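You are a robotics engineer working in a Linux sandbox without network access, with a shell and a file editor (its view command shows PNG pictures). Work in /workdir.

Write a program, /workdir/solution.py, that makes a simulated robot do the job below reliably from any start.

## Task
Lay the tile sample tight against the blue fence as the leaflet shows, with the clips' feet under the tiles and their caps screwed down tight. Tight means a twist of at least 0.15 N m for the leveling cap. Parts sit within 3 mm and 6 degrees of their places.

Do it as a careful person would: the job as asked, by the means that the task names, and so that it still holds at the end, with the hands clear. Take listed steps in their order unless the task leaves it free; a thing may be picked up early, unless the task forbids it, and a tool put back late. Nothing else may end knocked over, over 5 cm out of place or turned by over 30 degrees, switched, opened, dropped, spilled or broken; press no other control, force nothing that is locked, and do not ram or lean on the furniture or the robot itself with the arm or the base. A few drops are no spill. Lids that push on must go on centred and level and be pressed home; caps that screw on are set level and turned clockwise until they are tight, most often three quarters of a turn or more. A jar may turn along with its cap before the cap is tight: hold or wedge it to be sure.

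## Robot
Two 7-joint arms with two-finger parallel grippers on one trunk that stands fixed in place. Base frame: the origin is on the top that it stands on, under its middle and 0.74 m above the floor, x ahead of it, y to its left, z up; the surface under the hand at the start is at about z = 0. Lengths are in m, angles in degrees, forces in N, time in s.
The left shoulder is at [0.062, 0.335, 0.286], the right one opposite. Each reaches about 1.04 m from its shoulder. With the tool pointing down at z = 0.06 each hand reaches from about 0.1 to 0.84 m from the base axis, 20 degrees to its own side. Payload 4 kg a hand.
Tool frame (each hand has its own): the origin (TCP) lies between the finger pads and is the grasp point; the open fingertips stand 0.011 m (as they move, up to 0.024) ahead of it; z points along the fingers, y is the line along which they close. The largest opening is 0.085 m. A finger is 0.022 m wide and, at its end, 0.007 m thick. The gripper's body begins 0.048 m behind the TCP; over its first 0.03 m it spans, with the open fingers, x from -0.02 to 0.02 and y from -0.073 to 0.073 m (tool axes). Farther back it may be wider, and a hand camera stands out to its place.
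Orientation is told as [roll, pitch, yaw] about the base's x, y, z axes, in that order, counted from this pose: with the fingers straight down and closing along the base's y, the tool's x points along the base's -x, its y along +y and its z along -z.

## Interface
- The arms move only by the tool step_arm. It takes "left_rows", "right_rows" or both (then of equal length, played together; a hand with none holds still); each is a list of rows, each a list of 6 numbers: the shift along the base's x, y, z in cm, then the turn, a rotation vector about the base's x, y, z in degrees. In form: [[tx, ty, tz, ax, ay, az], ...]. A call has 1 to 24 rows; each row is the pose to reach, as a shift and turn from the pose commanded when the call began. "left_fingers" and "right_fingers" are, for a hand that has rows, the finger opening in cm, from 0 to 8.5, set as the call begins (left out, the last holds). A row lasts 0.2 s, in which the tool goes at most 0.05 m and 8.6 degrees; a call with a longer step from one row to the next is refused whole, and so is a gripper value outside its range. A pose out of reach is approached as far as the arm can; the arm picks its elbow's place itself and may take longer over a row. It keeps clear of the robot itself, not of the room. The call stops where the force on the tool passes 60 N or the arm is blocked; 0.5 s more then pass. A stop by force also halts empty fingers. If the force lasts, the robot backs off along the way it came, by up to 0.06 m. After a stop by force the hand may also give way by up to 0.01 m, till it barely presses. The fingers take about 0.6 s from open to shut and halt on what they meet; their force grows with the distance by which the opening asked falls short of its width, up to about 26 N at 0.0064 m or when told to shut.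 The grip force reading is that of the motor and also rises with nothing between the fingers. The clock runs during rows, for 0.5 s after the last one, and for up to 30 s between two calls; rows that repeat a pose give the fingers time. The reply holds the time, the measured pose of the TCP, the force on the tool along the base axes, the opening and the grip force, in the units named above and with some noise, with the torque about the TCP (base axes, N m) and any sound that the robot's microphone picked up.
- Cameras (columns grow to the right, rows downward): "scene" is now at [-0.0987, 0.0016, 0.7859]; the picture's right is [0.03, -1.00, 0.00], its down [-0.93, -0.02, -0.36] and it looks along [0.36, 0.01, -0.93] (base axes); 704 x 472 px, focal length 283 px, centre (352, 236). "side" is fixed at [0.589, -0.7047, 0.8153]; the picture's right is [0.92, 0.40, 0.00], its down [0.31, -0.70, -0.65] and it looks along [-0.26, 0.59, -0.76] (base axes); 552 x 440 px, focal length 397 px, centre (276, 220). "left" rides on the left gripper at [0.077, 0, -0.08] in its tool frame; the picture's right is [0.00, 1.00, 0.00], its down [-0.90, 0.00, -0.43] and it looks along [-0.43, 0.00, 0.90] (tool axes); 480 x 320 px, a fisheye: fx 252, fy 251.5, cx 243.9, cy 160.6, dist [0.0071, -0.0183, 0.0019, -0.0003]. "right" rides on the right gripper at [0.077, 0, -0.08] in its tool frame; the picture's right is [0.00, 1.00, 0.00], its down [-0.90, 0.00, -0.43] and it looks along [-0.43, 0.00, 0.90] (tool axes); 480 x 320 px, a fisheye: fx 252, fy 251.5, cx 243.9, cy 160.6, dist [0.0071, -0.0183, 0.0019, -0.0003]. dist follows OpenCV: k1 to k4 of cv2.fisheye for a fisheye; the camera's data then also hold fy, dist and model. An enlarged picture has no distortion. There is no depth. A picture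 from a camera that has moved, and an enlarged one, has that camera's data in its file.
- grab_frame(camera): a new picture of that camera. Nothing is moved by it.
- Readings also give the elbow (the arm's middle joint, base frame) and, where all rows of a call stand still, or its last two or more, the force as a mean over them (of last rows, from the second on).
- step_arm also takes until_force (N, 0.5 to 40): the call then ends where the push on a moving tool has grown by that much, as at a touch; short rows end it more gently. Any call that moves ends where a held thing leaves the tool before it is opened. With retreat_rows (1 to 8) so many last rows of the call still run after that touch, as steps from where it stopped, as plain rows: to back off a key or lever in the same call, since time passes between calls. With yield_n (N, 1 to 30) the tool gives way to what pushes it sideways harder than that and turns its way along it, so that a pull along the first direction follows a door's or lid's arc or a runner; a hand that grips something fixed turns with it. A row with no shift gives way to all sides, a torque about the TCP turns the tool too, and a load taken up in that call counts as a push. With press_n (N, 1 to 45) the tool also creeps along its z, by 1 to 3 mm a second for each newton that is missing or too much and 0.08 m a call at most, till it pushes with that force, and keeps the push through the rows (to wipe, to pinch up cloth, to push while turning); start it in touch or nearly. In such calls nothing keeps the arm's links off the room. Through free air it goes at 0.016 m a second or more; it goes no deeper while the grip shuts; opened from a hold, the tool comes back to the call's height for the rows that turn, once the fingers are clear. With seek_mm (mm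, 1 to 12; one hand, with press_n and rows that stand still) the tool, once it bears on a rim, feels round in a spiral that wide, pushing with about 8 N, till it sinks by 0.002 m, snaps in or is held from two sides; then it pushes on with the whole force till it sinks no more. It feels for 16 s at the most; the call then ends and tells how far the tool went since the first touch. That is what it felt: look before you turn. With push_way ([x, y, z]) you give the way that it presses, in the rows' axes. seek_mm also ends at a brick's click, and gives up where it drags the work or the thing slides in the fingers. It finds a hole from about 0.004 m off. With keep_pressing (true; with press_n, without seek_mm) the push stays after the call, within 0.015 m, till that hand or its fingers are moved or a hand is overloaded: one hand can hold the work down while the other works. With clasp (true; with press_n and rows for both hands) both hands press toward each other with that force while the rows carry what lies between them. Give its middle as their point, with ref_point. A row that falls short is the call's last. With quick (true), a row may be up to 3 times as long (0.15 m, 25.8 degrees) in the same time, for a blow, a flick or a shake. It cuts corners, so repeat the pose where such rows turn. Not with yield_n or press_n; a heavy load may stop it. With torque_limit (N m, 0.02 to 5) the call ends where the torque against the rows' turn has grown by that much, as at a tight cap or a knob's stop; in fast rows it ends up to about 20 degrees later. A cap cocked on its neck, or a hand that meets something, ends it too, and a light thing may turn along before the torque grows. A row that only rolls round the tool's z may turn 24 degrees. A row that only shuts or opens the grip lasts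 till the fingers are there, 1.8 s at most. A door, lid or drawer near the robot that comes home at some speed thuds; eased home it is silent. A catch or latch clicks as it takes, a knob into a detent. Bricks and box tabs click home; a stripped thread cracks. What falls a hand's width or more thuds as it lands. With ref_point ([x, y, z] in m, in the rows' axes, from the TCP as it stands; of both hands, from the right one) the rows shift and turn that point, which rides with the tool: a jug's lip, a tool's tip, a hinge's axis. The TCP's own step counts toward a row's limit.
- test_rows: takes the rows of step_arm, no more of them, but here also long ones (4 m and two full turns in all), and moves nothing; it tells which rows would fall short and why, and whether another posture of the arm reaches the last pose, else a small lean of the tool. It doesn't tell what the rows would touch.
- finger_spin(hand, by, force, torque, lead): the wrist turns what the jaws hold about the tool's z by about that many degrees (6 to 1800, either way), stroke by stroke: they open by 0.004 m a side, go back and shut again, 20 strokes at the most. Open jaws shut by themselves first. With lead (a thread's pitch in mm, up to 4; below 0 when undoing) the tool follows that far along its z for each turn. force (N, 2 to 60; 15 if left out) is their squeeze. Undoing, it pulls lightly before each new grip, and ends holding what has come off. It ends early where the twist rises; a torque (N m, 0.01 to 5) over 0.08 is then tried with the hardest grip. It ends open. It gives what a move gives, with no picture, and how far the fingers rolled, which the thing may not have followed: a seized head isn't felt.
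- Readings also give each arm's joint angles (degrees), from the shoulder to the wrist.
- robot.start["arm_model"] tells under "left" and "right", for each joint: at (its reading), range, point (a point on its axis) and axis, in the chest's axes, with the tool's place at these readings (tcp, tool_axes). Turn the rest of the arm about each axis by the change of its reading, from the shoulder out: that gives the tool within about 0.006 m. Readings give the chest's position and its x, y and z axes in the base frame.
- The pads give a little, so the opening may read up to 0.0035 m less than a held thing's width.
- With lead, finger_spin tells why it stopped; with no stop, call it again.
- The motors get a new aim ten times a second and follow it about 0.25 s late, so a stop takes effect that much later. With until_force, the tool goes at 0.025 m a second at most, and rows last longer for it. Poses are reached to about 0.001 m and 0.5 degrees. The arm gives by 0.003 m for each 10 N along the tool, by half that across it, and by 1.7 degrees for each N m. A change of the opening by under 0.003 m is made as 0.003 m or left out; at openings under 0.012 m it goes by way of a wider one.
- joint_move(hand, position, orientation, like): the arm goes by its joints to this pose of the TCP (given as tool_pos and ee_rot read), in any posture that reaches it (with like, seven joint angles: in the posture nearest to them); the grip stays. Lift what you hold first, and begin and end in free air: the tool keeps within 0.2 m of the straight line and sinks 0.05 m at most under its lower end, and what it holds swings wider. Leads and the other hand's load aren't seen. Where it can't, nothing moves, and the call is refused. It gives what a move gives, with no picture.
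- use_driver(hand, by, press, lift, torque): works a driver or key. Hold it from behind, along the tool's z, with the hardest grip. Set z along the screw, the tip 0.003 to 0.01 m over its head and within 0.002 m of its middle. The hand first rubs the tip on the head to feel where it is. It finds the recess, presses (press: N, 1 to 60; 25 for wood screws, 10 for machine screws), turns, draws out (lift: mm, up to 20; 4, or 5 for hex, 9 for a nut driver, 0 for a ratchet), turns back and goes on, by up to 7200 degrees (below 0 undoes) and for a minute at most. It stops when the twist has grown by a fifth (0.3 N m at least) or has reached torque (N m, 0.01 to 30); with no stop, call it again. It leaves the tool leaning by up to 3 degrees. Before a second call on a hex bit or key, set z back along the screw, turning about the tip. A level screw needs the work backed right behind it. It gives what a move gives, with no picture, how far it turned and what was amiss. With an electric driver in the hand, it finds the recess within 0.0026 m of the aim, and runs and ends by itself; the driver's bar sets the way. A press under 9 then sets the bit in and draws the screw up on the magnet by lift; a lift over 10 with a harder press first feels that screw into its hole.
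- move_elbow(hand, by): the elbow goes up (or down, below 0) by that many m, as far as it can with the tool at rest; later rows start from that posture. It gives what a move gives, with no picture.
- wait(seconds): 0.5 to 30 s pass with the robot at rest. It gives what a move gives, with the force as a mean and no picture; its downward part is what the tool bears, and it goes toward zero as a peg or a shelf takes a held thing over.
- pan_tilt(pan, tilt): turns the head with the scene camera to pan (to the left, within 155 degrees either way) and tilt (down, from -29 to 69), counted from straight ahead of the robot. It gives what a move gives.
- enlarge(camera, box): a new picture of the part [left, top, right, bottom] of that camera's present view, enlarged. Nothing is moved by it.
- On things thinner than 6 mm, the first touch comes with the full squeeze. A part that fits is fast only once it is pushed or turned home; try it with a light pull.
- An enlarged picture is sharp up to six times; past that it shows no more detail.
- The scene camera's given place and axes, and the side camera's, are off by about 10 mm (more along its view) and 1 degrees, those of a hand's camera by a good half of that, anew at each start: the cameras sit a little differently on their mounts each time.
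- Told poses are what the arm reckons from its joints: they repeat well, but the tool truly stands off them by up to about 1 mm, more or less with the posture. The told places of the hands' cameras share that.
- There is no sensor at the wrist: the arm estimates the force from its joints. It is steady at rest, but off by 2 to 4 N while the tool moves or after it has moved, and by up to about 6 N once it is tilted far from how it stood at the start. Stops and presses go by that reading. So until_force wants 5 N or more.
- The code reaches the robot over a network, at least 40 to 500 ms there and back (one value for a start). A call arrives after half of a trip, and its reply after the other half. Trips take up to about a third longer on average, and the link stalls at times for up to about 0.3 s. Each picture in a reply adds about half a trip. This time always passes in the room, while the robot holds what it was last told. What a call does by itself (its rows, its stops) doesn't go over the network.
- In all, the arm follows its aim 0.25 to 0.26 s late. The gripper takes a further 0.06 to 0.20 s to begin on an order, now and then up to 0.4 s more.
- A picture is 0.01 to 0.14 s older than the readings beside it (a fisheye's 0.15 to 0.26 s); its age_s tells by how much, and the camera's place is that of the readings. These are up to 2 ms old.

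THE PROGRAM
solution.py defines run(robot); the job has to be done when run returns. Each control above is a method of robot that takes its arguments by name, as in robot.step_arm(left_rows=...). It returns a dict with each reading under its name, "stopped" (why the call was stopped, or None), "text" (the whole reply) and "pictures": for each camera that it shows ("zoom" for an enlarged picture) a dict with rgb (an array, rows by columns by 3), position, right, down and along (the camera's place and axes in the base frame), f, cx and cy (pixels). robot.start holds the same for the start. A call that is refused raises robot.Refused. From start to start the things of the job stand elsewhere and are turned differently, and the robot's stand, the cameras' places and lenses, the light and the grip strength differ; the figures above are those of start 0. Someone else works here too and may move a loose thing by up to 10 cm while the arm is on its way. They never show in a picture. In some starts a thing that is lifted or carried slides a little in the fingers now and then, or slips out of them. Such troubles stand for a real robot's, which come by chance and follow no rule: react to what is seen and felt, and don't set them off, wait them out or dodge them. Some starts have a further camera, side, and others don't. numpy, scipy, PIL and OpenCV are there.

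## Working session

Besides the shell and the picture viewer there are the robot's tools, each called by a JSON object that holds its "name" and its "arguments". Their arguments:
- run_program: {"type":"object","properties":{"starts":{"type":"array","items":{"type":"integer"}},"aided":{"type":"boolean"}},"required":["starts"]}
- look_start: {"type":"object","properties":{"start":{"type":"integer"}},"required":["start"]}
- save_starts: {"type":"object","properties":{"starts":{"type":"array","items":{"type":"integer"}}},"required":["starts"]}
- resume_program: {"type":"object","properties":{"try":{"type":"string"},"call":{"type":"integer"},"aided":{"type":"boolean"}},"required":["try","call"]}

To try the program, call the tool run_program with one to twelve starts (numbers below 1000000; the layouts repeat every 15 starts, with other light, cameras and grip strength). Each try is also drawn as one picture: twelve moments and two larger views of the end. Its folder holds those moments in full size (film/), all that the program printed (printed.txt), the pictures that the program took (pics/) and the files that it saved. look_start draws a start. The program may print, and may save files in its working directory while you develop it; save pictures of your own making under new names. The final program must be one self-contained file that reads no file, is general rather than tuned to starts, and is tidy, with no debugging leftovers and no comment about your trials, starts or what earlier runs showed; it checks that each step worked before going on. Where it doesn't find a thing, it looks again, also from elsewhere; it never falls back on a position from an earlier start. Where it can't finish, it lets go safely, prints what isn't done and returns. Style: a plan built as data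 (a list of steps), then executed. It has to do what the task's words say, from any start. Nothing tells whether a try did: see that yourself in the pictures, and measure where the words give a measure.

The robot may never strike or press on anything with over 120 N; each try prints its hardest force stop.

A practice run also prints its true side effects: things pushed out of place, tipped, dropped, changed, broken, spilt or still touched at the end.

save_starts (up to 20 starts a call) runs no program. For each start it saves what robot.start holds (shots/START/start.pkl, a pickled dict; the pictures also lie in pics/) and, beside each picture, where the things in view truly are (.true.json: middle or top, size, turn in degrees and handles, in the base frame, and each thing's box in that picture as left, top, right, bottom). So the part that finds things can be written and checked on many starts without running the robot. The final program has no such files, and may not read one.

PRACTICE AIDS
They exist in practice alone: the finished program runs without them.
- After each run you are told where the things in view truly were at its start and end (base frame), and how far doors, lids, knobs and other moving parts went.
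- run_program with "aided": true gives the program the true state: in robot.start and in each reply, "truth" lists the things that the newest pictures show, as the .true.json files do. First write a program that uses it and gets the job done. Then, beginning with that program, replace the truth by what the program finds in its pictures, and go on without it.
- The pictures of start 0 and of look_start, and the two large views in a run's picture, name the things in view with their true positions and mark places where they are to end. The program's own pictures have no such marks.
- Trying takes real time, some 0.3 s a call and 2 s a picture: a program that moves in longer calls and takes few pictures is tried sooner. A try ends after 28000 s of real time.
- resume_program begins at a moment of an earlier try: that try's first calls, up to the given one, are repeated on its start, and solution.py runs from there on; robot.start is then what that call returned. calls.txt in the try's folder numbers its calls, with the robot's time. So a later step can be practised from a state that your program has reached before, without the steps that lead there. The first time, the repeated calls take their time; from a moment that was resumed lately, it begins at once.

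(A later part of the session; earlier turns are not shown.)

```bash
cd /workdir && cat src/10_geometry.py src/20_vision.py
```

```text
"""Lays the tile sample of the leaflet against the blue fence and screws the leveling caps tight.

Lengths are in metres, angles in degrees, and poses are 4 x 4 matrices in the robot's base frame.
The board's own frame has its origin on the table under the fence's inner corner, x pointing out
from the back fence and y along it. A part's frame has its origin in the middle of its underside.
"""
import collections
import contextlib
import copy
import functools
import itertools
from dataclasses import dataclass, replace

import cv2
import numpy as np
from scipy.optimize import least_squares
from scipy.spatial import cKDTree
from scipy.spatial.transform import Rotation


class Trouble(Exception):
    """A step can't be done."""


# ---------------------------------------------------------------------------------------- poses

def shift(x=0.0, y=0.0, z=0.0):
    pose = np.eye(4)
    pose[:3, 3] = x, y, z
    return pose


def turn(x=0.0, y=0.0, z=0.0):
    """The turn by a rotation vector."""
    pose = np.eye(4)
    pose[:3, :3] = Rotation.from_rotvec([x, y, z], degrees=True).as_matrix()
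    return pose


def turn_vector(pose):
    return Rotation.from_matrix(pose[:3, :3]).as_rotvec(degrees=True)


def flat(x, y, z=0.0, yaw=0.0):
    return shift(x, y, z) @ turn(z=yaw)


def placed(pose, position):
    """The same orientation at another position."""
    pose = pose.copy()
    pose[:3, 3] = position
    return pose


def apply(pose, points):
    return np.asarray(points, float) @ pose[:3, :3].T + pose[:3, 3]


def heading(pose):
    return np.degrees(np.arctan2(pose[1, 0], pose[0, 0]))


def lean(pose):
    """How far the pose's z axis is from the plumb line."""
    return np.degrees(np.arccos(min(1.0, abs(pose[2, 2]))))


def tipping(pose):
    """The level rotation vector that tips the plumb line onto the pose's z axis."""
    axis = np.cross([0, 0, 1], pose[:3, 2])
    return axis / max(np.linalg.norm(axis), 1e-9) * lean(pose)


def wrap(angle, period=360.0):
    return (angle + period / 2) % period - period / 2


def aligned(pose, period, yaw=0.0):
    """The pose turned by whole periods till its heading is nearest to `yaw`."""
    return pose @ turn(z=yaw - heading(pose) + wrap(heading(pose) - yaw, period))


def apart(a, b):
    """Distance of two poses seen from above."""
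    return np.linalg.norm(a[:2, 3] - b[:2, 3])


inv = np.linalg.inv
UP = np.array([0.0, 0.0, 1.0])
DOWN = np.diag([-1.0, 1.0, -1.0, 1.0])      # the tool pointing down, closing along y


# --------------------------------------------------------------------------------------- shapes

def box(xs, ys, zs):
    return np.array(list(itertools.product(xs, ys, zs)), float)


def corners(bounds):
    return box(*np.transpose(bounds))


def lathe(*rings, sides=24):
    """The corners of a round body, from (radius, height) pairs."""
    a = np.arange(sides) * 2 * np.pi / sides
    return np.vstack([np.c_[r * np.cos(a), r * np.sin(a), np.full(sides, z)] for r, z in rings])


def spread(low, high, step):
    return np.linspace(low, high, int(np.ceil((high - low) / step - 1e-6)) + 1)


def filled(xs, ys, zs, step):
    """Points that fill a box."""
    return box(*(spread(low, high, step) for low, high in (xs, ys, zs)))


def post(radius, low, high, step):
    """Points on an upright cylinder."""
    sides = max(8, int(2 * np.pi * radius / step))
    return lathe(*((radius, z) for z in spread(low, high, step)), sides=sides)


@dataclass(eq=False)
class Kind:
    """What the parts of one kind have in common."""
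    name: str
    colour: str
    size: tuple             # extent along its x, y and z
    pieces: list            # convex bodies whose outline shows in its colour
    cloud: np.ndarray       # points on it, to keep the hand clear of it
    width: float            # what the fingers read when they hold it
    opening: float          # how far the fingers open to take it
    grip_height: float      # where the middle of the pads should lie
    collar: float           # the fingertips stay above this height
    period: float           # the turn about z after which it looks the same
    veiled: tuple = ()      # (low corner, high corner) of a region that other things hide

    @property
    def is_tile(self):
        return self.name.endswith("tile")

    @property
    def middle(self):
        return np.array([0.0, 0.0, self.size[2] / 2])

    @property
    def bounds(self):
        x, y, z = self.size
        return np.array([[-x / 2, -y / 2, 0.0], [x / 2, y / 2, z]])

    @property
    def hull(self):
        return corners(self.bounds) if self.is_tile else np.vstack(self.pieces)

    def grounded(self, pose):
        """The pose at the height where the part just touches the table."""
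        return shift(z=-apply(pose, self.hull)[:, 2].min()) @ pose


def tile_kind(colour, length, glazed):
    xs, ys = (-0.025, 0.025), (-length / 2, length / 2)
    glaze = box((-0.0249, 0.0249), (-glazed / 2, glazed / 2), [0.010])
    return Kind(colour + " tile", colour, (0.05, length, 0.010), [glaze],
                filled(xs, ys, (0.002, 0.010), 0.009), 0.0496, 0.068, 0.005, 0.0015, 180)


GREEN = tile_kind("green", 0.125, 0.122)        # spacer lugs stand out at its ends
CREAM = tile_kind("cream", 0.250, 0.2496)
CLIP = Kind("clip", "yellow", (0.036, 0.022, 0.046),
            [box((-0.018, 0.018), (-0.0111, 0.0111), (0.0, 0.0023)),
             box((-0.001, 0.001), (-0.009, 0.009), (0.002, 0.014)),
             lathe((0.005, 0.014), (0.005, 0.043), (0.0035, 0.046))],
            np.vstack([filled((-0.018, 0.018), (-0.011, 0.011), (0.002, 0.002), 0.008),
                       post(0.005, 0.008, 0.046, 0.007)]),
            0.0097, 0.034, 0.036, 0.016, 180)
CAP = Kind("cap", "red", (0.036, 0.036, 0.028),
           [lathe((0.018, 0.0), (0.018, 0.0035), (0.013, 0.008)),
            lathe((0.0127, 0.007), (0.0127, 0.027), (0.0118, 0.028))],
           np.vstack([post(0.018, 0.004, 0.004, 0.007), post(0.0135, 0.007, 0.028, 0.007)]),
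           0.0263, 0.048, 0.022, 0.0105, 15)
KINDS = (GREEN, CREAM, CLIP, CAP)

# What shows of a clip between two tiles, and of one with a tile on one side only.
STEM = replace(CLIP, pieces=CLIP.pieces[2:], veiled=((-1, -1, -1), (1, 1, 0.016)))
HALF_CLIP = replace(CLIP, pieces=[box((0.0, 0.018), (-0.0111, 0.0111), (0.0, 0.0023)), CLIP.pieces[2]],
                    veiled=((-1, -1, -1), (0.009, 1, 0.016)))


@dataclass(eq=False)
class Part:
    kind: Kind
    pose: np.ndarray
    drift: np.ndarray = None        # its velocity, if it is still rolling or creeping on
    time: float = 0.0               # the moment at which it then has this pose

    def advance(self, time):
        """Moves the pose on, or back, to that moment."""
        if self.drift is not None:
            self.pose, self.time = shift(*self.drift * (time - self.time)) @ self.pose, time

    @property
    def middle(self):
        return apply(self.pose, self.kind.middle)

    @property
    def cloud(self):
        return apply(self.pose, self.kind.cloud)

    @property
    def bodies(self):
        """Convex bodies that cover it."""
        kind = self.kind
        return [apply(self.pose, b[::max(1, len(b) // 24)]) for b in ([kind.hull] if kind.is_tile else kind.pieces)]

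    @property
    def stands(self):
        """Whether it stands upright on the table itself."""
        return self.pose[2, 2] > 0.9999 and abs(self.pose[2, 3]) < 0.0001


# The board, in its own frame.
BED_TOP, RIB_TOP, FENCE_TOP, TILE_TOP = 0.012, 0.0155, 0.0223, 0.0255
BED = ((-0.020, 0.200), (-0.020, 0.275))
FENCES = [((-0.020, 0.0), (-0.020, 0.275)), ((0.0, 0.200), (-0.020, 0.0))]
SCREWS = np.array([[-0.010, 0.245, FENCE_TOP], [-0.010, 0.025, FENCE_TOP],
                   [0.0375, -0.010, FENCE_TOP], [0.1775, -0.010, FENCE_TOP]])
BOARD_MIDDLE = np.array([0.090, 0.1275, RIB_TOP])


@dataclass(frozen=True)
class Place:
    """Where a part belongs, in the board's frame."""
    kind: Kind
    x: float
    y: float
    z: float

    @property
    def pose(self):
        return shift(self.x, self.y, self.z)


# The sample as the leaflet shows it, in the order of laying.
ROWS, JOINTS, CHANNELS = (0.025, 0.077, 0.129), (0.051, 0.103), (0.0625, 0.1875)
FIRST_ROW, LAST_ROW = ([Place(GREEN, x, y, RIB_TOP) for y in CHANNELS] for x in ROWS[::2])
MIDDLE_ROW = [Place(CREAM, ROWS[1], 0.125, RIB_TOP)]
FIRST_CLIPS, LAST_CLIPS = ([Place(CLIP, x, y, BED_TOP) for y in CHANNELS] for x in JOINTS)
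CAPS = [Place(CAP, x, y, TILE_TOP) for x in JOINTS for y in CHANNELS]
PLACES = FIRST_ROW + FIRST_CLIPS + MIDDLE_ROW + LAST_CLIPS + LAST_ROW + CAPS
NEEDED = collections.Counter(place.kind for place in PLACES)
THREAD_START = 0.035        # the height of a cap's underside where its thread takes
PITCH = 0.0025

# The leaflet, in a frame under the middle of its lower edge, with x pointing out from its face.
LEAFLET_WIDTH, LEAFLET_HEIGHT, LEAFLET_LEAN, LEAFLET_DEPTH = 0.42, 0.265, 0.137, 0.193
LEAFLET_HULL = np.vstack([box((0.0, -LEAFLET_DEPTH), (-0.21, 0.21), [0.0]),
                          box([-LEAFLET_LEAN], (-0.21, 0.21), [LEAFLET_HEIGHT])])


def fingertip(gap):
    """How far the fingertips stand ahead of the tool's origin at this opening."""
    return np.interp(gap, [0.0, 0.012, 0.030, 0.050, 0.070, 0.085],
                     [0.0240, 0.0242, 0.0236, 0.0208, 0.0162, 0.0110])


def hand_boxes(gap):
    """The hand in its tool frame, as (low corner, high corner) pairs.

    The fingers and the palm, which the hand's camera sees, come first."""
    h, t = gap / 2, fingertip(gap)
    finger = [((-0.011, h, t - 0.038), (0.011, h + 0.007, t)),
              ((-0.008, h, t - 0.033), (0.008, h + 0.014, t - 0.007)),
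              ((-0.014, h, t - 0.045), (0.014, h + 0.024, t - 0.032)),
              ((-0.019, h, t - 0.058), (0.019, h + 0.032, t - 0.044)),
              ((-0.019, min(h, 0.02), -0.100), (0.019, 0.066 + 0.2 * h, t - 0.060))]
    mirrored = [((low[0], -high[1], low[2]), (high[0], -low[1], high[2])) for low, high in finger]
    body = [((-0.020, -0.040, -0.080), (0.020, 0.040, -0.049)),
            ((-0.038, -0.040, -0.130), (0.038, 0.040, -0.070)),
            ((-0.055, -0.020, -0.122), (0.097, 0.020, -0.080)),
            ((-0.045, -0.047, -0.172), (0.080, 0.047, -0.128))]
    return np.array(finger + mirrored + body)


BOXES_IN_SIGHT = 11


# --------------------------------------------------------------------------------------- vision

USUAL_TABLE_COLOUR = np.array([119.0, 105.0, 83.0])


def ramp(value, low, high):
    return np.clip((value - low) / (high - low), 0, 1).astype(np.float32)


def nudge(change, about):
    """The small motion [x, y, z, rotation vector] about a point."""
    return shift(*(about + change[:3])) @ turn(*change[3:]) @ shift(*-np.asarray(about))


class View:
    """A picture and the camera that took it. The camera sits on a carrier, a hand or the head."""

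    def __init__(self, picture, carrier, told=None, time=0.0):
        self.rgb = picture["rgb"].astype(np.float32)
        self.carrier = carrier
        self.time = time - picture.get("age_s", 0.0)
        self.told = self.told_pose(picture) if told is None else told
        self.focal = np.array([picture["f"], picture.get("fy", picture["f"])], float)
        self.centre = np.array([picture["cx"], picture["cy"]], float) - 0.5
        self.dist = picture.get("dist")
        self.clear = np.ones(self.rgb.shape[:2], np.float32)
        self.set_table_colour(USUAL_TABLE_COLOUR)
        self.correct(np.eye(4))

    @staticmethod
    def told_pose(picture):
        pose = shift(*picture["position"])
        u, _, v = np.linalg.svd(np.array([picture["right"], picture["down"], picture["along"]]).T)
        pose[:3, :3] = u @ v
        return pose

    def set_table_colour(self, colour):
        self.table_colour, self.maps = colour, {}
        return colour

    def correct(self, mount):
        """Allows for the camera's error of mounting, a small motion in the carrier's frame."""
        self.pose = self.carrier @ mount @ inv(self.carrier) @ self.told
        self.origin = self.pose[:3, 3]
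        return self

    def bend(self, angle):
        return 1 + sum(k * angle ** (2 * i + 2) for i, k in enumerate(self.dist))

    def project(self, points):
        local = (np.asarray(points, float) - self.origin) @ self.pose[:3, :3]
        if self.dist is None:
            return local[..., :2] / np.maximum(local[..., 2:], 1e-3) * self.focal + self.centre
        radius = np.maximum(np.linalg.norm(local[..., :2], axis=-1, keepdims=True), 1e-9)
        angle = np.minimum(np.arctan2(radius, local[..., 2:]), 1.5)
        return local[..., :2] * angle * self.bend(angle) / radius * self.focal + self.centre

    def on_plane(self, pixels, z):
        """Where the rays through these pixels meet the height z."""
        m = (np.asarray(pixels, float) - self.centre) / self.focal
        depth = np.ones(m.shape[:-1] + (1,))
        if self.dist is not None:
            angle = radius = np.maximum(np.linalg.norm(m, axis=-1, keepdims=True), 1e-9)
            for _ in range(6):
                angle = radius / self.bend(angle)
            m, depth = m * np.sin(angle) / radius, np.cos(angle)
        rays = np.concatenate([m, depth], -1) @ self.pose[:3, :3].T
        return self.origin + rays * (z - self.origin[2]) / np.minimum(rays[..., 2:], -1e-3)

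    def frame(self, point, half):
        """A box inside the picture that reaches `half` pixels round a point, if it can."""
        size = np.array(self.rgb.shape[1::-1])
        half = np.minimum(half, size / 2)
        middle = np.clip(self.project(point), half, size - half)
        return np.r_[middle - half, middle + half].round().astype(int).tolist()

    def read(self, image, pixels):
        """The image's values at these pixels; zero outside the picture."""
        shape = pixels.shape[:-1]
        grid = np.clip(pixels, -9, 9000).astype(np.float32).reshape(-1, shape[-1], 2)
        if len(grid) > 30000:
            grid = grid.reshape(shape[0], -1, 2)
        values = cv2.remap(image, grid[..., 0], grid[..., 1], cv2.INTER_LINEAR)
        return values.reshape(shape + image.shape[2:])

    def silhouette(self, bodies, grow=0):
        """The mask of the pixels that these convex bodies cover."""
        mask = np.zeros(self.clear.shape, np.uint8)
        for body in bodies:
            a, b = np.triu_indices(len(body))
            mix = np.linspace(0, 1, 7)[:, None, None]
            points = (mix * body[a] + (1 - mix) * body[b]).reshape(-1, 3)
            points = points[(points - self.origin) @ self.pose[:3, 2] > 0.01]
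            if len(points) > 2:
                pixels = np.clip(self.project(points), -5000, 5000).round().astype(np.int32)
                cv2.fillConvexPoly(mask, cv2.convexHull(pixels), 1)
        return cv2.dilate(mask, np.ones((2 * grow + 1,) * 2, np.uint8))

    def hide(self, bodies, grow=2):
        """Leaves out of all measurements what lies behind these bodies."""
        self.clear = self.clear * (1 - self.silhouette(bodies, grow))
< truncated lines 389-532 >
...3:len(steps) // 2 + 4].all(1)
    return offsets, peak.any(1) & clear[row, at] & clear[row, np.minimum(at + 6, len(steps) - 1)], seen


ON_A_LEVEL = np.diag([0.01, 0.01, 0.0, 0.0, 0.0, 15.0])[[0, 1, 5]]
ANY_WAY = np.diag([0.005, 0.005, 0.005, 10.0, 10.0, 10.0])


@dataclass
class Fit:
    pose: np.ndarray
    agreement: float = 0.0      # share of the outline in sight that lies on an edge
    in_sight: float = 0.0       # share of the outline that is in sight

    @property
    def good(self):
        return self.agreement > 0.6 and self.in_sight > 0.4


def fit(views, kind, pose, freedoms=ON_A_LEVEL, doubt=0.008):
    """Moves a part's model till its outline lies on the edges in the pictures.

    Each row of `freedoms` is a motion that the part may have made, at its usual size, about its
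    middle and in the base's axes. `doubt` is how far off the outline may be at first."""
    middle = apply(pose, kind.middle)
    amounts = np.zeros(len(freedoms))
    spacing = 0.005 if kind.is_tile else 0.0015

    def moved(values):
        return nudge(values @ freedoms, middle) @ pose

    result = Fit(pose)
    for reach in np.geomspace(doubt, min(doubt, 0.0012), 6):
        now = moved(amounts)
        rates, misses, close, seen, ends = [], [], [], [], []
        for view in views:
            size = view.scale(middle)
            points, normals = outline(view, kind.pieces, now, spacing)
            if kind.veiled:
                shown = ((points < kind.veiled[0]) | (points > kind.veiled[1])).any(1)
                points, normals = points[shown], normals[shown]
            pixels = view.project(apply(now, points))
            offsets, found, visible = find_edges(view, kind, pixels, normals, max(2, round(reach / size)))
            unit = max(1.0, 0.00025 / size)
            rate = [((view.project(apply(moved(amounts + 0.01 * e), points)) - pixels) * normals).sum(1)
                    for e in np.eye(len(amounts))]
            rates.append(np.transpose(rate)[found] * 100 / unit)
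            misses.append(offsets[found] / unit)
            close.append((found & (abs(offsets) < max(1.3, 0.0008 / size)))[visible])
            seen.append(visible)
            ends.append(np.trunc(points[visible, 1] / kind.pieces[0][:, 1].max() * 1.001))
        rates, misses = np.vstack(rates), np.concatenate(misses)
        if len(misses) < 8:
            return Fit(now)
        step = np.zeros(len(amounts))
        for _ in range(8):
            left = misses - rates @ step
            weights = 0.3 / (1 + (left / max(0.5, np.median(abs(left)))) ** 2)
            step = np.linalg.solve((rates.T * weights) @ rates + np.eye(len(step)),
                                   (rates.T * weights) @ misses - amounts)
        amounts = amounts + step
        close, ends = np.concatenate(close), np.concatenate(ends)
        result = Fit(moved(amounts), close.sum() / max(1, len(close)), np.concatenate(seen).mean())
        if kind.is_tile and not any(close[ends == end].sum() > max(3, 0.6 * (ends == end).sum()) for end in (-1, 1)):
            result.agreement = 0.0      # the long sides alone don't tell where a tile is
    return result


class Patch:
    """The largest patch of a kind's colour that a picture shows near a point."""

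    WAYS = lathe((1.0, 0.0), sides=12)[:, :2].T

    def __init__(self, view, kind, point):
        self.view, self.scale = view, view.scale(point)
        mask = (view.likeness(kind.colour) * view.clear > 0.5).astype(np.uint8)
        distance = cv2.distanceTransform(1 - mask, cv2.DIST_L2, 3) * self.scale
        self.distance = np.minimum(distance, np.where(view.clear > 0.5, 0.03, 0.002)).astype(np.float32)
        labels = cv2.connectedComponents(cv2.morphologyEx(mask, cv2.MORPH_OPEN, np.ones((3, 3), np.uint8)))[1]
        pixels, labels = np.argwhere(labels)[:, ::-1], labels[labels > 0]
        near = np.linalg.norm(pixels - view.project(point), axis=1) * self.scale < 0.025 + kind.size[1] / 4
        own = pixels[labels == np.bincount(labels[near], minlength=1).argmax()]
        self.extent = (own @ self.WAYS).max(0, initial=-np.inf)

    def mismatch(self, bodies):
        """For each set of points, how far it strays from the colour and falls short of covering the patch."""
        pixels = self.view.project(bodies)
        astray = self.view.read(self.distance - 0.002, pixels).mean(1) + 0.002
        return astray + np.maximum(0, self.extent - (pixels @ self.WAYS).max(1)).mean(1) * self.scale / 2


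def locate(views, kind, point, climbers=200):
    """Fits a part that lies near a point, in any way, to pictures from several sides.

    Many poses wander toward where they match its patch of colour; the best are fitted to the edges."""
    def mismatch(turns, middles):
        points = (body - kind.middle) @ turns.as_matrix().transpose(0, 2, 1) + middles[:, None]
        return sum(patch.mismatch(points) for patch in patches) + np.maximum(0, -points[..., 2].min(1) - 0.002)

    def checked(pose):
        """Each picture may be off a little by itself."""
        fits = [fit([view], kind, pose, ANY_WAY[:3] / 8, doubt=0.002) for view in views]
        return Fit(pose, np.mean([f.agreement for f in fits]), np.mean([f.in_sight for f in fits]))

    random, patches = np.random.default_rng(0), [Patch(view, kind, point) for view in views]
    inner = filled(*np.transpose(kind.pieces[0][[0, -1]]), 0.025) if kind.is_tile else kind.cloud[::3]
    body = np.vstack([inner] + [piece[::1 + 2 * (len(piece) > 8)] for piece in kind.pieces])
    turns = Rotation.from_rotvec(random.uniform(-np.pi, np.pi, (climbers, 3)) * (UP if kind.is_tile else 1))
    middles = point + random.normal(0, kind.size[1] / 5, (climbers, 3)) * [1, 1, 0.1]
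    best = mismatch(turns, middles)
    for size in np.geomspace(1, 0.05, 150):
        steps = random.normal(0, size, (2, climbers, 3)) * (random.random((2, climbers, 3)) < 0.5)
        new_turns = Rotation.from_rotvec(steps[0] * (0.2 if kind.is_tile else 0.7)) * turns
        new_middles = middles + steps[1] * 0.012
        new = mismatch(new_turns, new_middles)
        turns = Rotation.from_quat(np.where((new < best)[:, None], new_turns.as_quat(), turns.as_quat()))
        middles, best = np.where((new < best)[:, None], new_middles, middles), np.minimum(new, best)
    poses = []
    for i in np.argsort(best)[:climbers // 3]:
        pose = shift(*middles[i]) @ turn(*turns[i].as_rotvec(degrees=True)) @ shift(*-kind.middle)
        if len(poses) < 5 and all(cKDTree(apply(p, body)).query(apply(pose, body))[0].max() > 0.008 for p in poses):
            poses.append(pose)
    fits = [checked(fit(views, kind, pose, ANY_WAY, doubt=0.004).pose) for pose in poses]
    return max(fits, key=lambda f: f.agreement * f.in_sight)


def colour_share(view, part):
    """The share of the part's silhouette that shows its colour."""
    mask = view.silhouette(part.bodies) * view.clear
    return (view.likeness(part.kind.colour) * mask).sum() / max(1.0, mask.sum())


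def find_board(view):
    """The board's rough pose from its L of blue fences, or None."""
    top = TopView(view, (0.3, 0.0), 0.75, FENCE_TOP, cell=0.005)
    about_middle = [tuple(np.subtract(r, m) for r, m in zip(fence, BOARD_MIDDLE)) for fence in FENCES]
    for x, y, yaw in top.match("blue", about_middle, np.arange(0, 360, 3), 0.6):
        return flat(x, y, 0, yaw) @ shift(*-BOARD_MIDDLE[:2])
    return None


def find_screws(view, board):
    """The fence's white screws in a picture, as (index, pixel) pairs."""
    blue = (view.likeness("blue") > 0.5).astype(np.uint8)
    contours, nesting = cv2.findContours(blue, cv2.RETR_CCOMP, cv2.CHAIN_APPROX_NONE)
    spots = []
    for contour, links in zip(contours, nesting[0] if contours else []):
        if links[3] < 0 or len(contour) < 8:
            continue
        across = np.ptp(view.on_plane(contour[:, 0], FENCE_TOP), axis=0)[:2]
        mask = cv2.drawContours(np.zeros_like(blue), [contour], -1, 1, -1)
        red = view.rgb[..., 0]
        low = np.median(red[cv2.dilate(mask, np.ones((5, 5), np.uint8)) > mask])
        high = red[mask > 0].max()
        if across.min() > 0.004 and across.max() < 0.018 and high > low + 35:
            moments = cv2.moments(mask * np.clip((red - low) / (high - low) - 0.2, 0, 0.6))
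            spots.append([moments["m10"] / moments["m00"], moments["m01"] / moments["m00"]])
    if not spots:
        return []
    errors = view.on_plane(spots, FENCE_TOP)[:, None, :2] - apply(board, SCREWS)[:, :2]
    near = errors[np.linalg.norm(errors, axis=-1) < (0.05 if len(spots) > 1 else 0.012)]
    groups = [np.argwhere(np.linalg.norm(errors - e, axis=-1) < 0.016) for e in near]
    best = max(groups, key=len, default=[])
    return [(screw, np.array(spots[spot])) for spot, screw in best] if len(best) >= min(2, len(spots)) else []


def solve_mount(sightings, board, pivot, board_is_known=False):
    """A camera's error of mounting and the board's pose, from (view, screws) pairs.

    Returns them and the typical miss, in metres on the board."""
    usual = np.array([0.007] * 3 + [0.8] * 3 + [0.03, 0.03, 3.0]) * np.r_[[1] * 6, [not board_is_known] * 3]

    def unpack(x):
        x = x * usual
        return nudge(x[:6], pivot), board @ flat(x[6], x[7], 0, x[8])

    def misses(x):
        mount, pose = unpack(x)
        screws = apply(pose, SCREWS)
        return np.concatenate([(view.correct(mount).on_plane(pixel, FENCE_TOP) - screws[i])[:2]
                               for view, found in sightings for i, pixel in found])

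    x = least_squares(lambda x: np.r_[misses(x) / 0.0004, x / 2], np.zeros(9), loss="soft_l1").x
    return (*unpack(x), np.median(abs(misses(x))))


def table_colour(views, board):
    """The table's colour as one camera shows it, from a band around the board."""
    band = filled((-0.02, 0.28), (-0.10, 0.36), (0, 0), 0.01)
    band = apply(board, band[(band[:, 0] > 0.24) | (abs(band[:, 1] - BOARD_MIDDLE[1]) > 0.19)])
    colours = np.vstack([v.read(v.rgb * v.clear[..., None], v.project(band)) for v in views])
    colours = colours[(colours[:, 0] > colours[:, 1]) & (colours[:, 1] > 1.08 * colours[:, 2])]
    return np.median(colours, axis=0) if len(colours) > 30 else views[0].table_colour


def find_table(view, board):
    """The corners of the part of the table that the picture shows."""
    middle = apply(board, BOARD_MIDDLE)
    top = TopView(view, middle, 0.9, 0.0, cell=0.008)
    mask = cv2.morphologyEx((top.draw("table") > 0.5).astype(np.uint8), cv2.MORPH_OPEN, np.ones((6, 6)))
    _, labels, stats, _ = cv2.connectedComponentsWithStats(mask)
    large = 1 + np.flatnonzero(stats[1:, cv2.CC_STAT_AREA] > 0.25 * stats[1:, cv2.CC_STAT_AREA].max(initial=0))
    points = np.vstack([top.point(np.argwhere(np.isin(labels, large))[:, ::-1]), middle[:2]])
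    return cv2.convexHull(points.astype(np.float32))[:, 0]


def find_leaflet(view, board):
    """The leaflet's pose: where the table shows just outside its outline and not inside it."""
    def border(margin):
        up = np.linspace(0.05, 0.5, 10)
        sides = [np.c_[-LEAFLET_LEAN * up, np.full(10, s * (LEAFLET_WIDTH / 2 + margin)), LEAFLET_HEIGHT * up]
                 for s in (-1, 1)]
        return np.vstack(sides + [box([margin], np.linspace(-0.2, 0.2, 20), [0.0])])

    places = apply(board, filled((-0.25, -0.02), (-0.15, 0.40), (0, 0), 0.006))
    best = (-np.inf, None)
    for yaw in heading(board) + np.arange(-45, 46, 1.5):
        outer, inner = (view.read(view.likeness("table"),
                                  view.project(places[:, None] + apply(turn(z=yaw), border(m)))).mean(1)
                        for m in (0.007, -0.007))
        score = outer - inner
        if score.max() > best[0]:
            best = (score.max(), flat(*places[score.argmax()], yaw))
    return best[1]


def guess_tiles(view, kind, middle, half):
    top = TopView(view, middle, half, kind.size[2])
    rectangle = tuple((-s / 2, s / 2) for s in kind.size[:2])
    found = top.match(kind.colour, [rectangle], np.arange(0, 180, 5), 0.5)
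    return [[flat(x, y, 0, yaw)] for x, y, yaw in itertools.islice(found, 6)]


def colour_spots(view, kind, z):
    """Yields the middle, taken to be at the height z, and the area of each patch of a kind's colour."""
    mask = (view.likeness(kind.colour) * view.clear > 0.5).astype(np.uint8)
    mask = cv2.morphologyEx(mask, cv2.MORPH_OPEN if kind.is_tile else cv2.MORPH_CLOSE, np.ones((3, 3), np.uint8))
    _, _, stats, middles = cv2.connectedComponentsWithStats(mask)
    for area, pixel in zip(stats[1:, cv2.CC_STAT_AREA], middles[1:]):
        point = view.on_plane(pixel, z)
        yield point, area * view.scale(point) ** 2


def guess_small_parts(view, kind):
    return [[flat(*point[:2], 0, yaw) for yaw in np.arange(0, kind.period, 30)]
            for point, area in colour_spots(view, kind, 0.011) if 0.0003 < area < 0.003]


def find_lying(view, kind, point):
    """Fits a clip or cap that lies on its side on the table, near a point."""
    spot = min((spot for spot, area in colour_spots(view, kind, 0.008) if area > 0.0002),
               key=lambda spot: np.linalg.norm(spot - point), default=point)
    fits = []
    for about in np.eye(3)[:2]:
        side = min((kind.grounded(turn(*about * angle) @ shift(*-kind.middle)) for angle in range(90, 115)),
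                   key=lambda pose: apply(pose, kind.middle)[2])
        fits += [fit([view], kind, flat(*spot[:2], 0, yaw) @ side) for yaw in range(0, 360, 20)]
    return max(fits, key=lambda f: f.agreement * f.in_sight)


def stands_on_table(view, part):
    """Whether the table shows around the part."""
    body = [apply(part.pose, corners(part.kind.bounds))]
    ring = (view.silhouette(body, round(0.016 / view.scale(part.middle))) - view.silhouette(body, 1)) * view.clear
    return (view.likeness("table") * ring).sum() > 0.25 * ring.sum()


def is_gone(view, part):
    """Whether the bare table shows where the part was."""
    pixels = view.project(part.cloud)
    return (view.read(view.likeness("table") * view.clear, pixels) > 0.5).mean() > 0.7


def find_parts(view, middle, half, known):
    """The parts that stand on the table within `half` of a point."""
    parts = []
    for kind in KINDS:
        guesses = guess_tiles(view, kind, middle, half + 0.1) if kind.is_tile else guess_small_parts(view, kind)
        guesses += [[part.pose] for part in known if part.kind is kind]
        for poses in guesses:
            if (np.linalg.norm(poses[0][:2, 3] - middle[:2]) > half
                    or any(p.kind is kind and apart(p.pose, poses[0]) < 0.02 for p in parts)):
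                continue
            best = max((fit([view], kind, pose) for pose in poses), key=lambda f: f.agreement)
            part = Part(kind, best.pose)
            if best.good and colour_share(view, part) > 0.45 and stands_on_table(view, part):
                parts.append(part)
    return parts
```

```bash
cd /workdir && sed -n 100,250p src/20_vision.py
```

```text
    def hide(self, bodies, grow=2):
        """Leaves out of all measurements what lies behind these bodies."""
        self.clear = self.clear * (1 - self.silhouette(bodies, grow))
        return self

    def scale(self, point):
        """The size of a pixel at this point."""
        return np.linalg.norm(point - self.origin) / self.focal[0]

    def without(self, parts):
        """The same picture with these parts left out of all measurements."""
        view = copy.copy(self)
        for part in parts:
            view.hide(part.bodies, int(np.ceil(0.003 / self.scale(part.middle))))
        return view

    def likeness(self, colour):
        """How much each pixel has this colour, from 0 to 1, judged against the table's colour."""
        if not self.maps:
            smooth = cv2.GaussianBlur(self.rgb, (0, 0), 0.7)
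            r, g, b = np.moveaxis(smooth / self.table_colour + 0.04, -1, 0)
            total = r + g + b
            warm, cool = np.log(r / g), np.log(b / g)
            lit = ramp(total, 0.55, 0.8)
            self.maps = {
                "red": ramp((r - np.maximum(g, b)) / total, 0.05, 0.14),
                "yellow": ramp((np.minimum(r, g) - b) / total, 0.04, 0.13),
                "green": ramp(-warm, 0.12, 0.20) * ramp(-cool, -0.36, -0.28) * lit,
                "blue": ramp(cool - warm, 0.55, 0.80) * ramp(cool, 0.33, 0.45),
                "cream": (ramp(total, 3.3, 3.9) * ramp(cool, 0.04, 0.10) * ramp(-cool, -0.34, -0.27)
                          * ramp(warm, -0.22, -0.15)),
                "table": ramp(-abs(warm), -0.09, -0.05) * ramp(-abs(cool), -0.13, -0.08) * lit}
        return self.maps[colour]


class TopView:
    """A square of a level plane, drawn as seen from straight above."""

    def __init__(self, view, middle, half, z, cell=0.004):
        self.view, self.cell = view, cell
        self.corner = np.asarray(middle[:2]) - half
        steps = np.arange(int(2 * half / cell)) * cell
        x, y = np.meshgrid(self.corner[0] + steps, self.corner[1] + steps)
        self.pixels = view.project(np.dstack([x, y, np.full_like(x, z)]))
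        self.clear = view.read(view.clear, self.pixels)

    def draw(self, colour):
        return self.view.read(self.view.likeness(colour), self.pixels) * self.clear

    def point(self, cell):
        return self.corner + np.asarray(cell) * self.cell

    def stencil(self, rectangles, yaw, half, grow=0.0):
        """The (x range, y range) rectangles, turned about the middle of a square image."""
        n = int(half / self.cell)
        image = np.zeros((2 * n + 1,) * 2, np.uint8)
        for xs, ys in rectangles:
            points = box((xs[0] - grow, xs[1] + grow), (ys[0] - grow, ys[1] + grow), [0])
            cells = apply(turn(z=yaw), points[[0, 1, 3, 2]])[:, :2] / self.cell + n
            cv2.fillConvexPoly(image, (cells * 16).round().astype(np.int32), 1, shift=4)
        return image.astype(np.float32)

    def match(self, colour, rectangles, yaws, least):
        """Yields, the best first, the (x, y, yaw) where the rectangles have that colour and
        their surroundings don't."""
        image = self.draw(colour)
        half = max(np.hypot(x, y) for xs, ys in rectangles for x in xs for y in ys) + 0.03

        def mean(kernel):
            kernel = kernel / kernel.sum()
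            seen = cv2.filter2D(self.clear, -1, kernel, borderType=cv2.BORDER_CONSTANT)
            total = cv2.filter2D(image, -1, kernel, borderType=cv2.BORDER_CONSTANT)
            return total / np.maximum(seen, 0.6)

        best, best_yaw = np.zeros_like(image), np.zeros_like(image)
        for yaw in yaws if image.sum() > 50 else []:
            inner, near, far = (self.stencil(rectangles, yaw, half, g) for g in (-0.003, 0.002, 0.014))
            score = mean(inner) - mean(far - near)
            best_yaw[score > best] = yaw
            best = np.maximum(best, score)
        while best.max() > least:
            row, column = np.unravel_index(best.argmax(), best.shape)
            yaw = best_yaw[row, column]
            yield (*self.point([column, row]), yaw)
            taken = self.stencil(rectangles, yaw, half, 0.02)
            rows, columns = np.nonzero(taken)
            best[np.clip(rows + row - len(taken) // 2, 0, len(best) - 1),
                 np.clip(columns + column - len(taken) // 2, 0, len(best) - 1)] = 0


def outline(view, pieces, pose, spacing):
    """Points on the outline of convex pieces, in their own frame, and its normals in the picture."""
    toward = apply(pose, np.vstack(pieces).mean(0)) - view.origin
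    aim = Rotation.align_vectors([[0, 0, 1]], [toward])[0].as_matrix()

    def flatten(points):
        local = (apply(pose, points) - view.origin) @ aim.T
        return (local[:, :2] / np.maximum(local[:, 2:], 1e-3)).astype(np.float32)

    rims = [p[cv2.convexHull(flatten(p) * 1000, returnPoints=False)[:, 0]] for p in pieces]
    points, ahead = [], []
    for rim in rims:
        ends = np.roll(rim, -1, 0)
        lengths = np.linalg.norm(ends - rim, axis=1)
        marks = np.arange(spacing / 2, lengths.sum(), spacing)
        edge = np.searchsorted(np.cumsum(lengths), marks)
        way = (ends - rim)[edge] / lengths[edge, None]
        samples = ends[edge] - way * (np.cumsum(lengths)[edge] - marks)[:, None]
        free = np.ones(len(samples), bool)
        for other in (r for r in rims if r is not rim):
            a = flatten(other)
            side, offset = np.roll(a, -1, 0) - a, flatten(samples)[:, None] - a
            free &= (side[:, 0] * offset[..., 1] - side[:, 1] * offset[..., 0]).min(1) < 0
        points.append(samples[free])
        ahead.append(samples[free] + way[free] * 1e-4)
    points, ahead = np.vstack(points), np.vstack(ahead)
    tangents = view.project(apply(pose, ahead)) - view.project(apply(pose, points))
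    tangents /= np.maximum(np.linalg.norm(tangents, axis=1, keepdims=True), 1e-9)
    return points, tangents[:, ::-1] * [1, -1]


def find_edges(view, kind, pixels, normals, reach):
    """Looks for the part's edge along each normal, up to `reach` pixels either way.

    Returns the offsets, which points have an edge, and which could be seen at all."""
    steps = np.arange(-reach - 1.5, reach + 1.6, 0.5)
    lines = pixels[:, None] + steps[None, :, None] * normals[:, None]
    clear = view.read(view.clear, lines) > 0.99
    if kind.is_tile:
        # The glaze is even, so its edge is the first marked change on the way out.
        profile = np.log(view.read(view.rgb, lines) + 25)
        profile = cv2.GaussianBlur(profile, (7, 1), 1.2)
        change = profile[:, 4:] - profile[:, :-4]
        grey = change.mean(-1, keepdims=True)
        slope = np.linalg.norm(2.5 * (change - grey) + 0.6 * grey, axis=-1) * clear[:, 4:]
        strong = slope >= np.maximum(0.07, 0.35 * slope.max(1, keepdims=True))
        strong &= np.maximum.accumulate(view.read(view.likeness(kind.colour), lines), axis=1)[:, :-4] > 0.3
    else:
        profile = cv2.GaussianBlur(view.read(view.likeness(kind.colour), lines), (5, 1), 0.8)
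        slope = (profile[:, :-4] - profile[:, 4:]) * clear[:, 4:]
        rank = slope * np.exp(-0.5 * (steps[2:-2] / (reach + 1)) ** 2)
        strong = (slope > 0.25) & (rank >= 0.85 * rank.max(1, keepdims=True))
    peak = strong[:, 1:-1] & (slope[:, 1:-1] >= slope[:, :-2]) & (slope[:, 1:-1] > slope[:, 2:])
    at, row = peak.argmax(1) + 1, np.arange(len(pixels))
    before, top, after = (slope[row, at + d] for d in (-1, 0, 1))
    offsets = steps[at + 2] + 0.25 * (before - after) / np.minimum(before - 2 * top + after, -1e-6)
    seen = clear[:, len(steps) // 2 - 3:len(steps) // 2 + 4].all(1)
    return offsets, peak.any(1) & clear[row, at] & clear[row, np.minimum(at + 6, len(steps) - 1)], seen


ON_A_LEVEL = np.diag([0.01, 0.01, 0.0, 0.0, 0.0, 15.0])[[0, 1, 5]]
```

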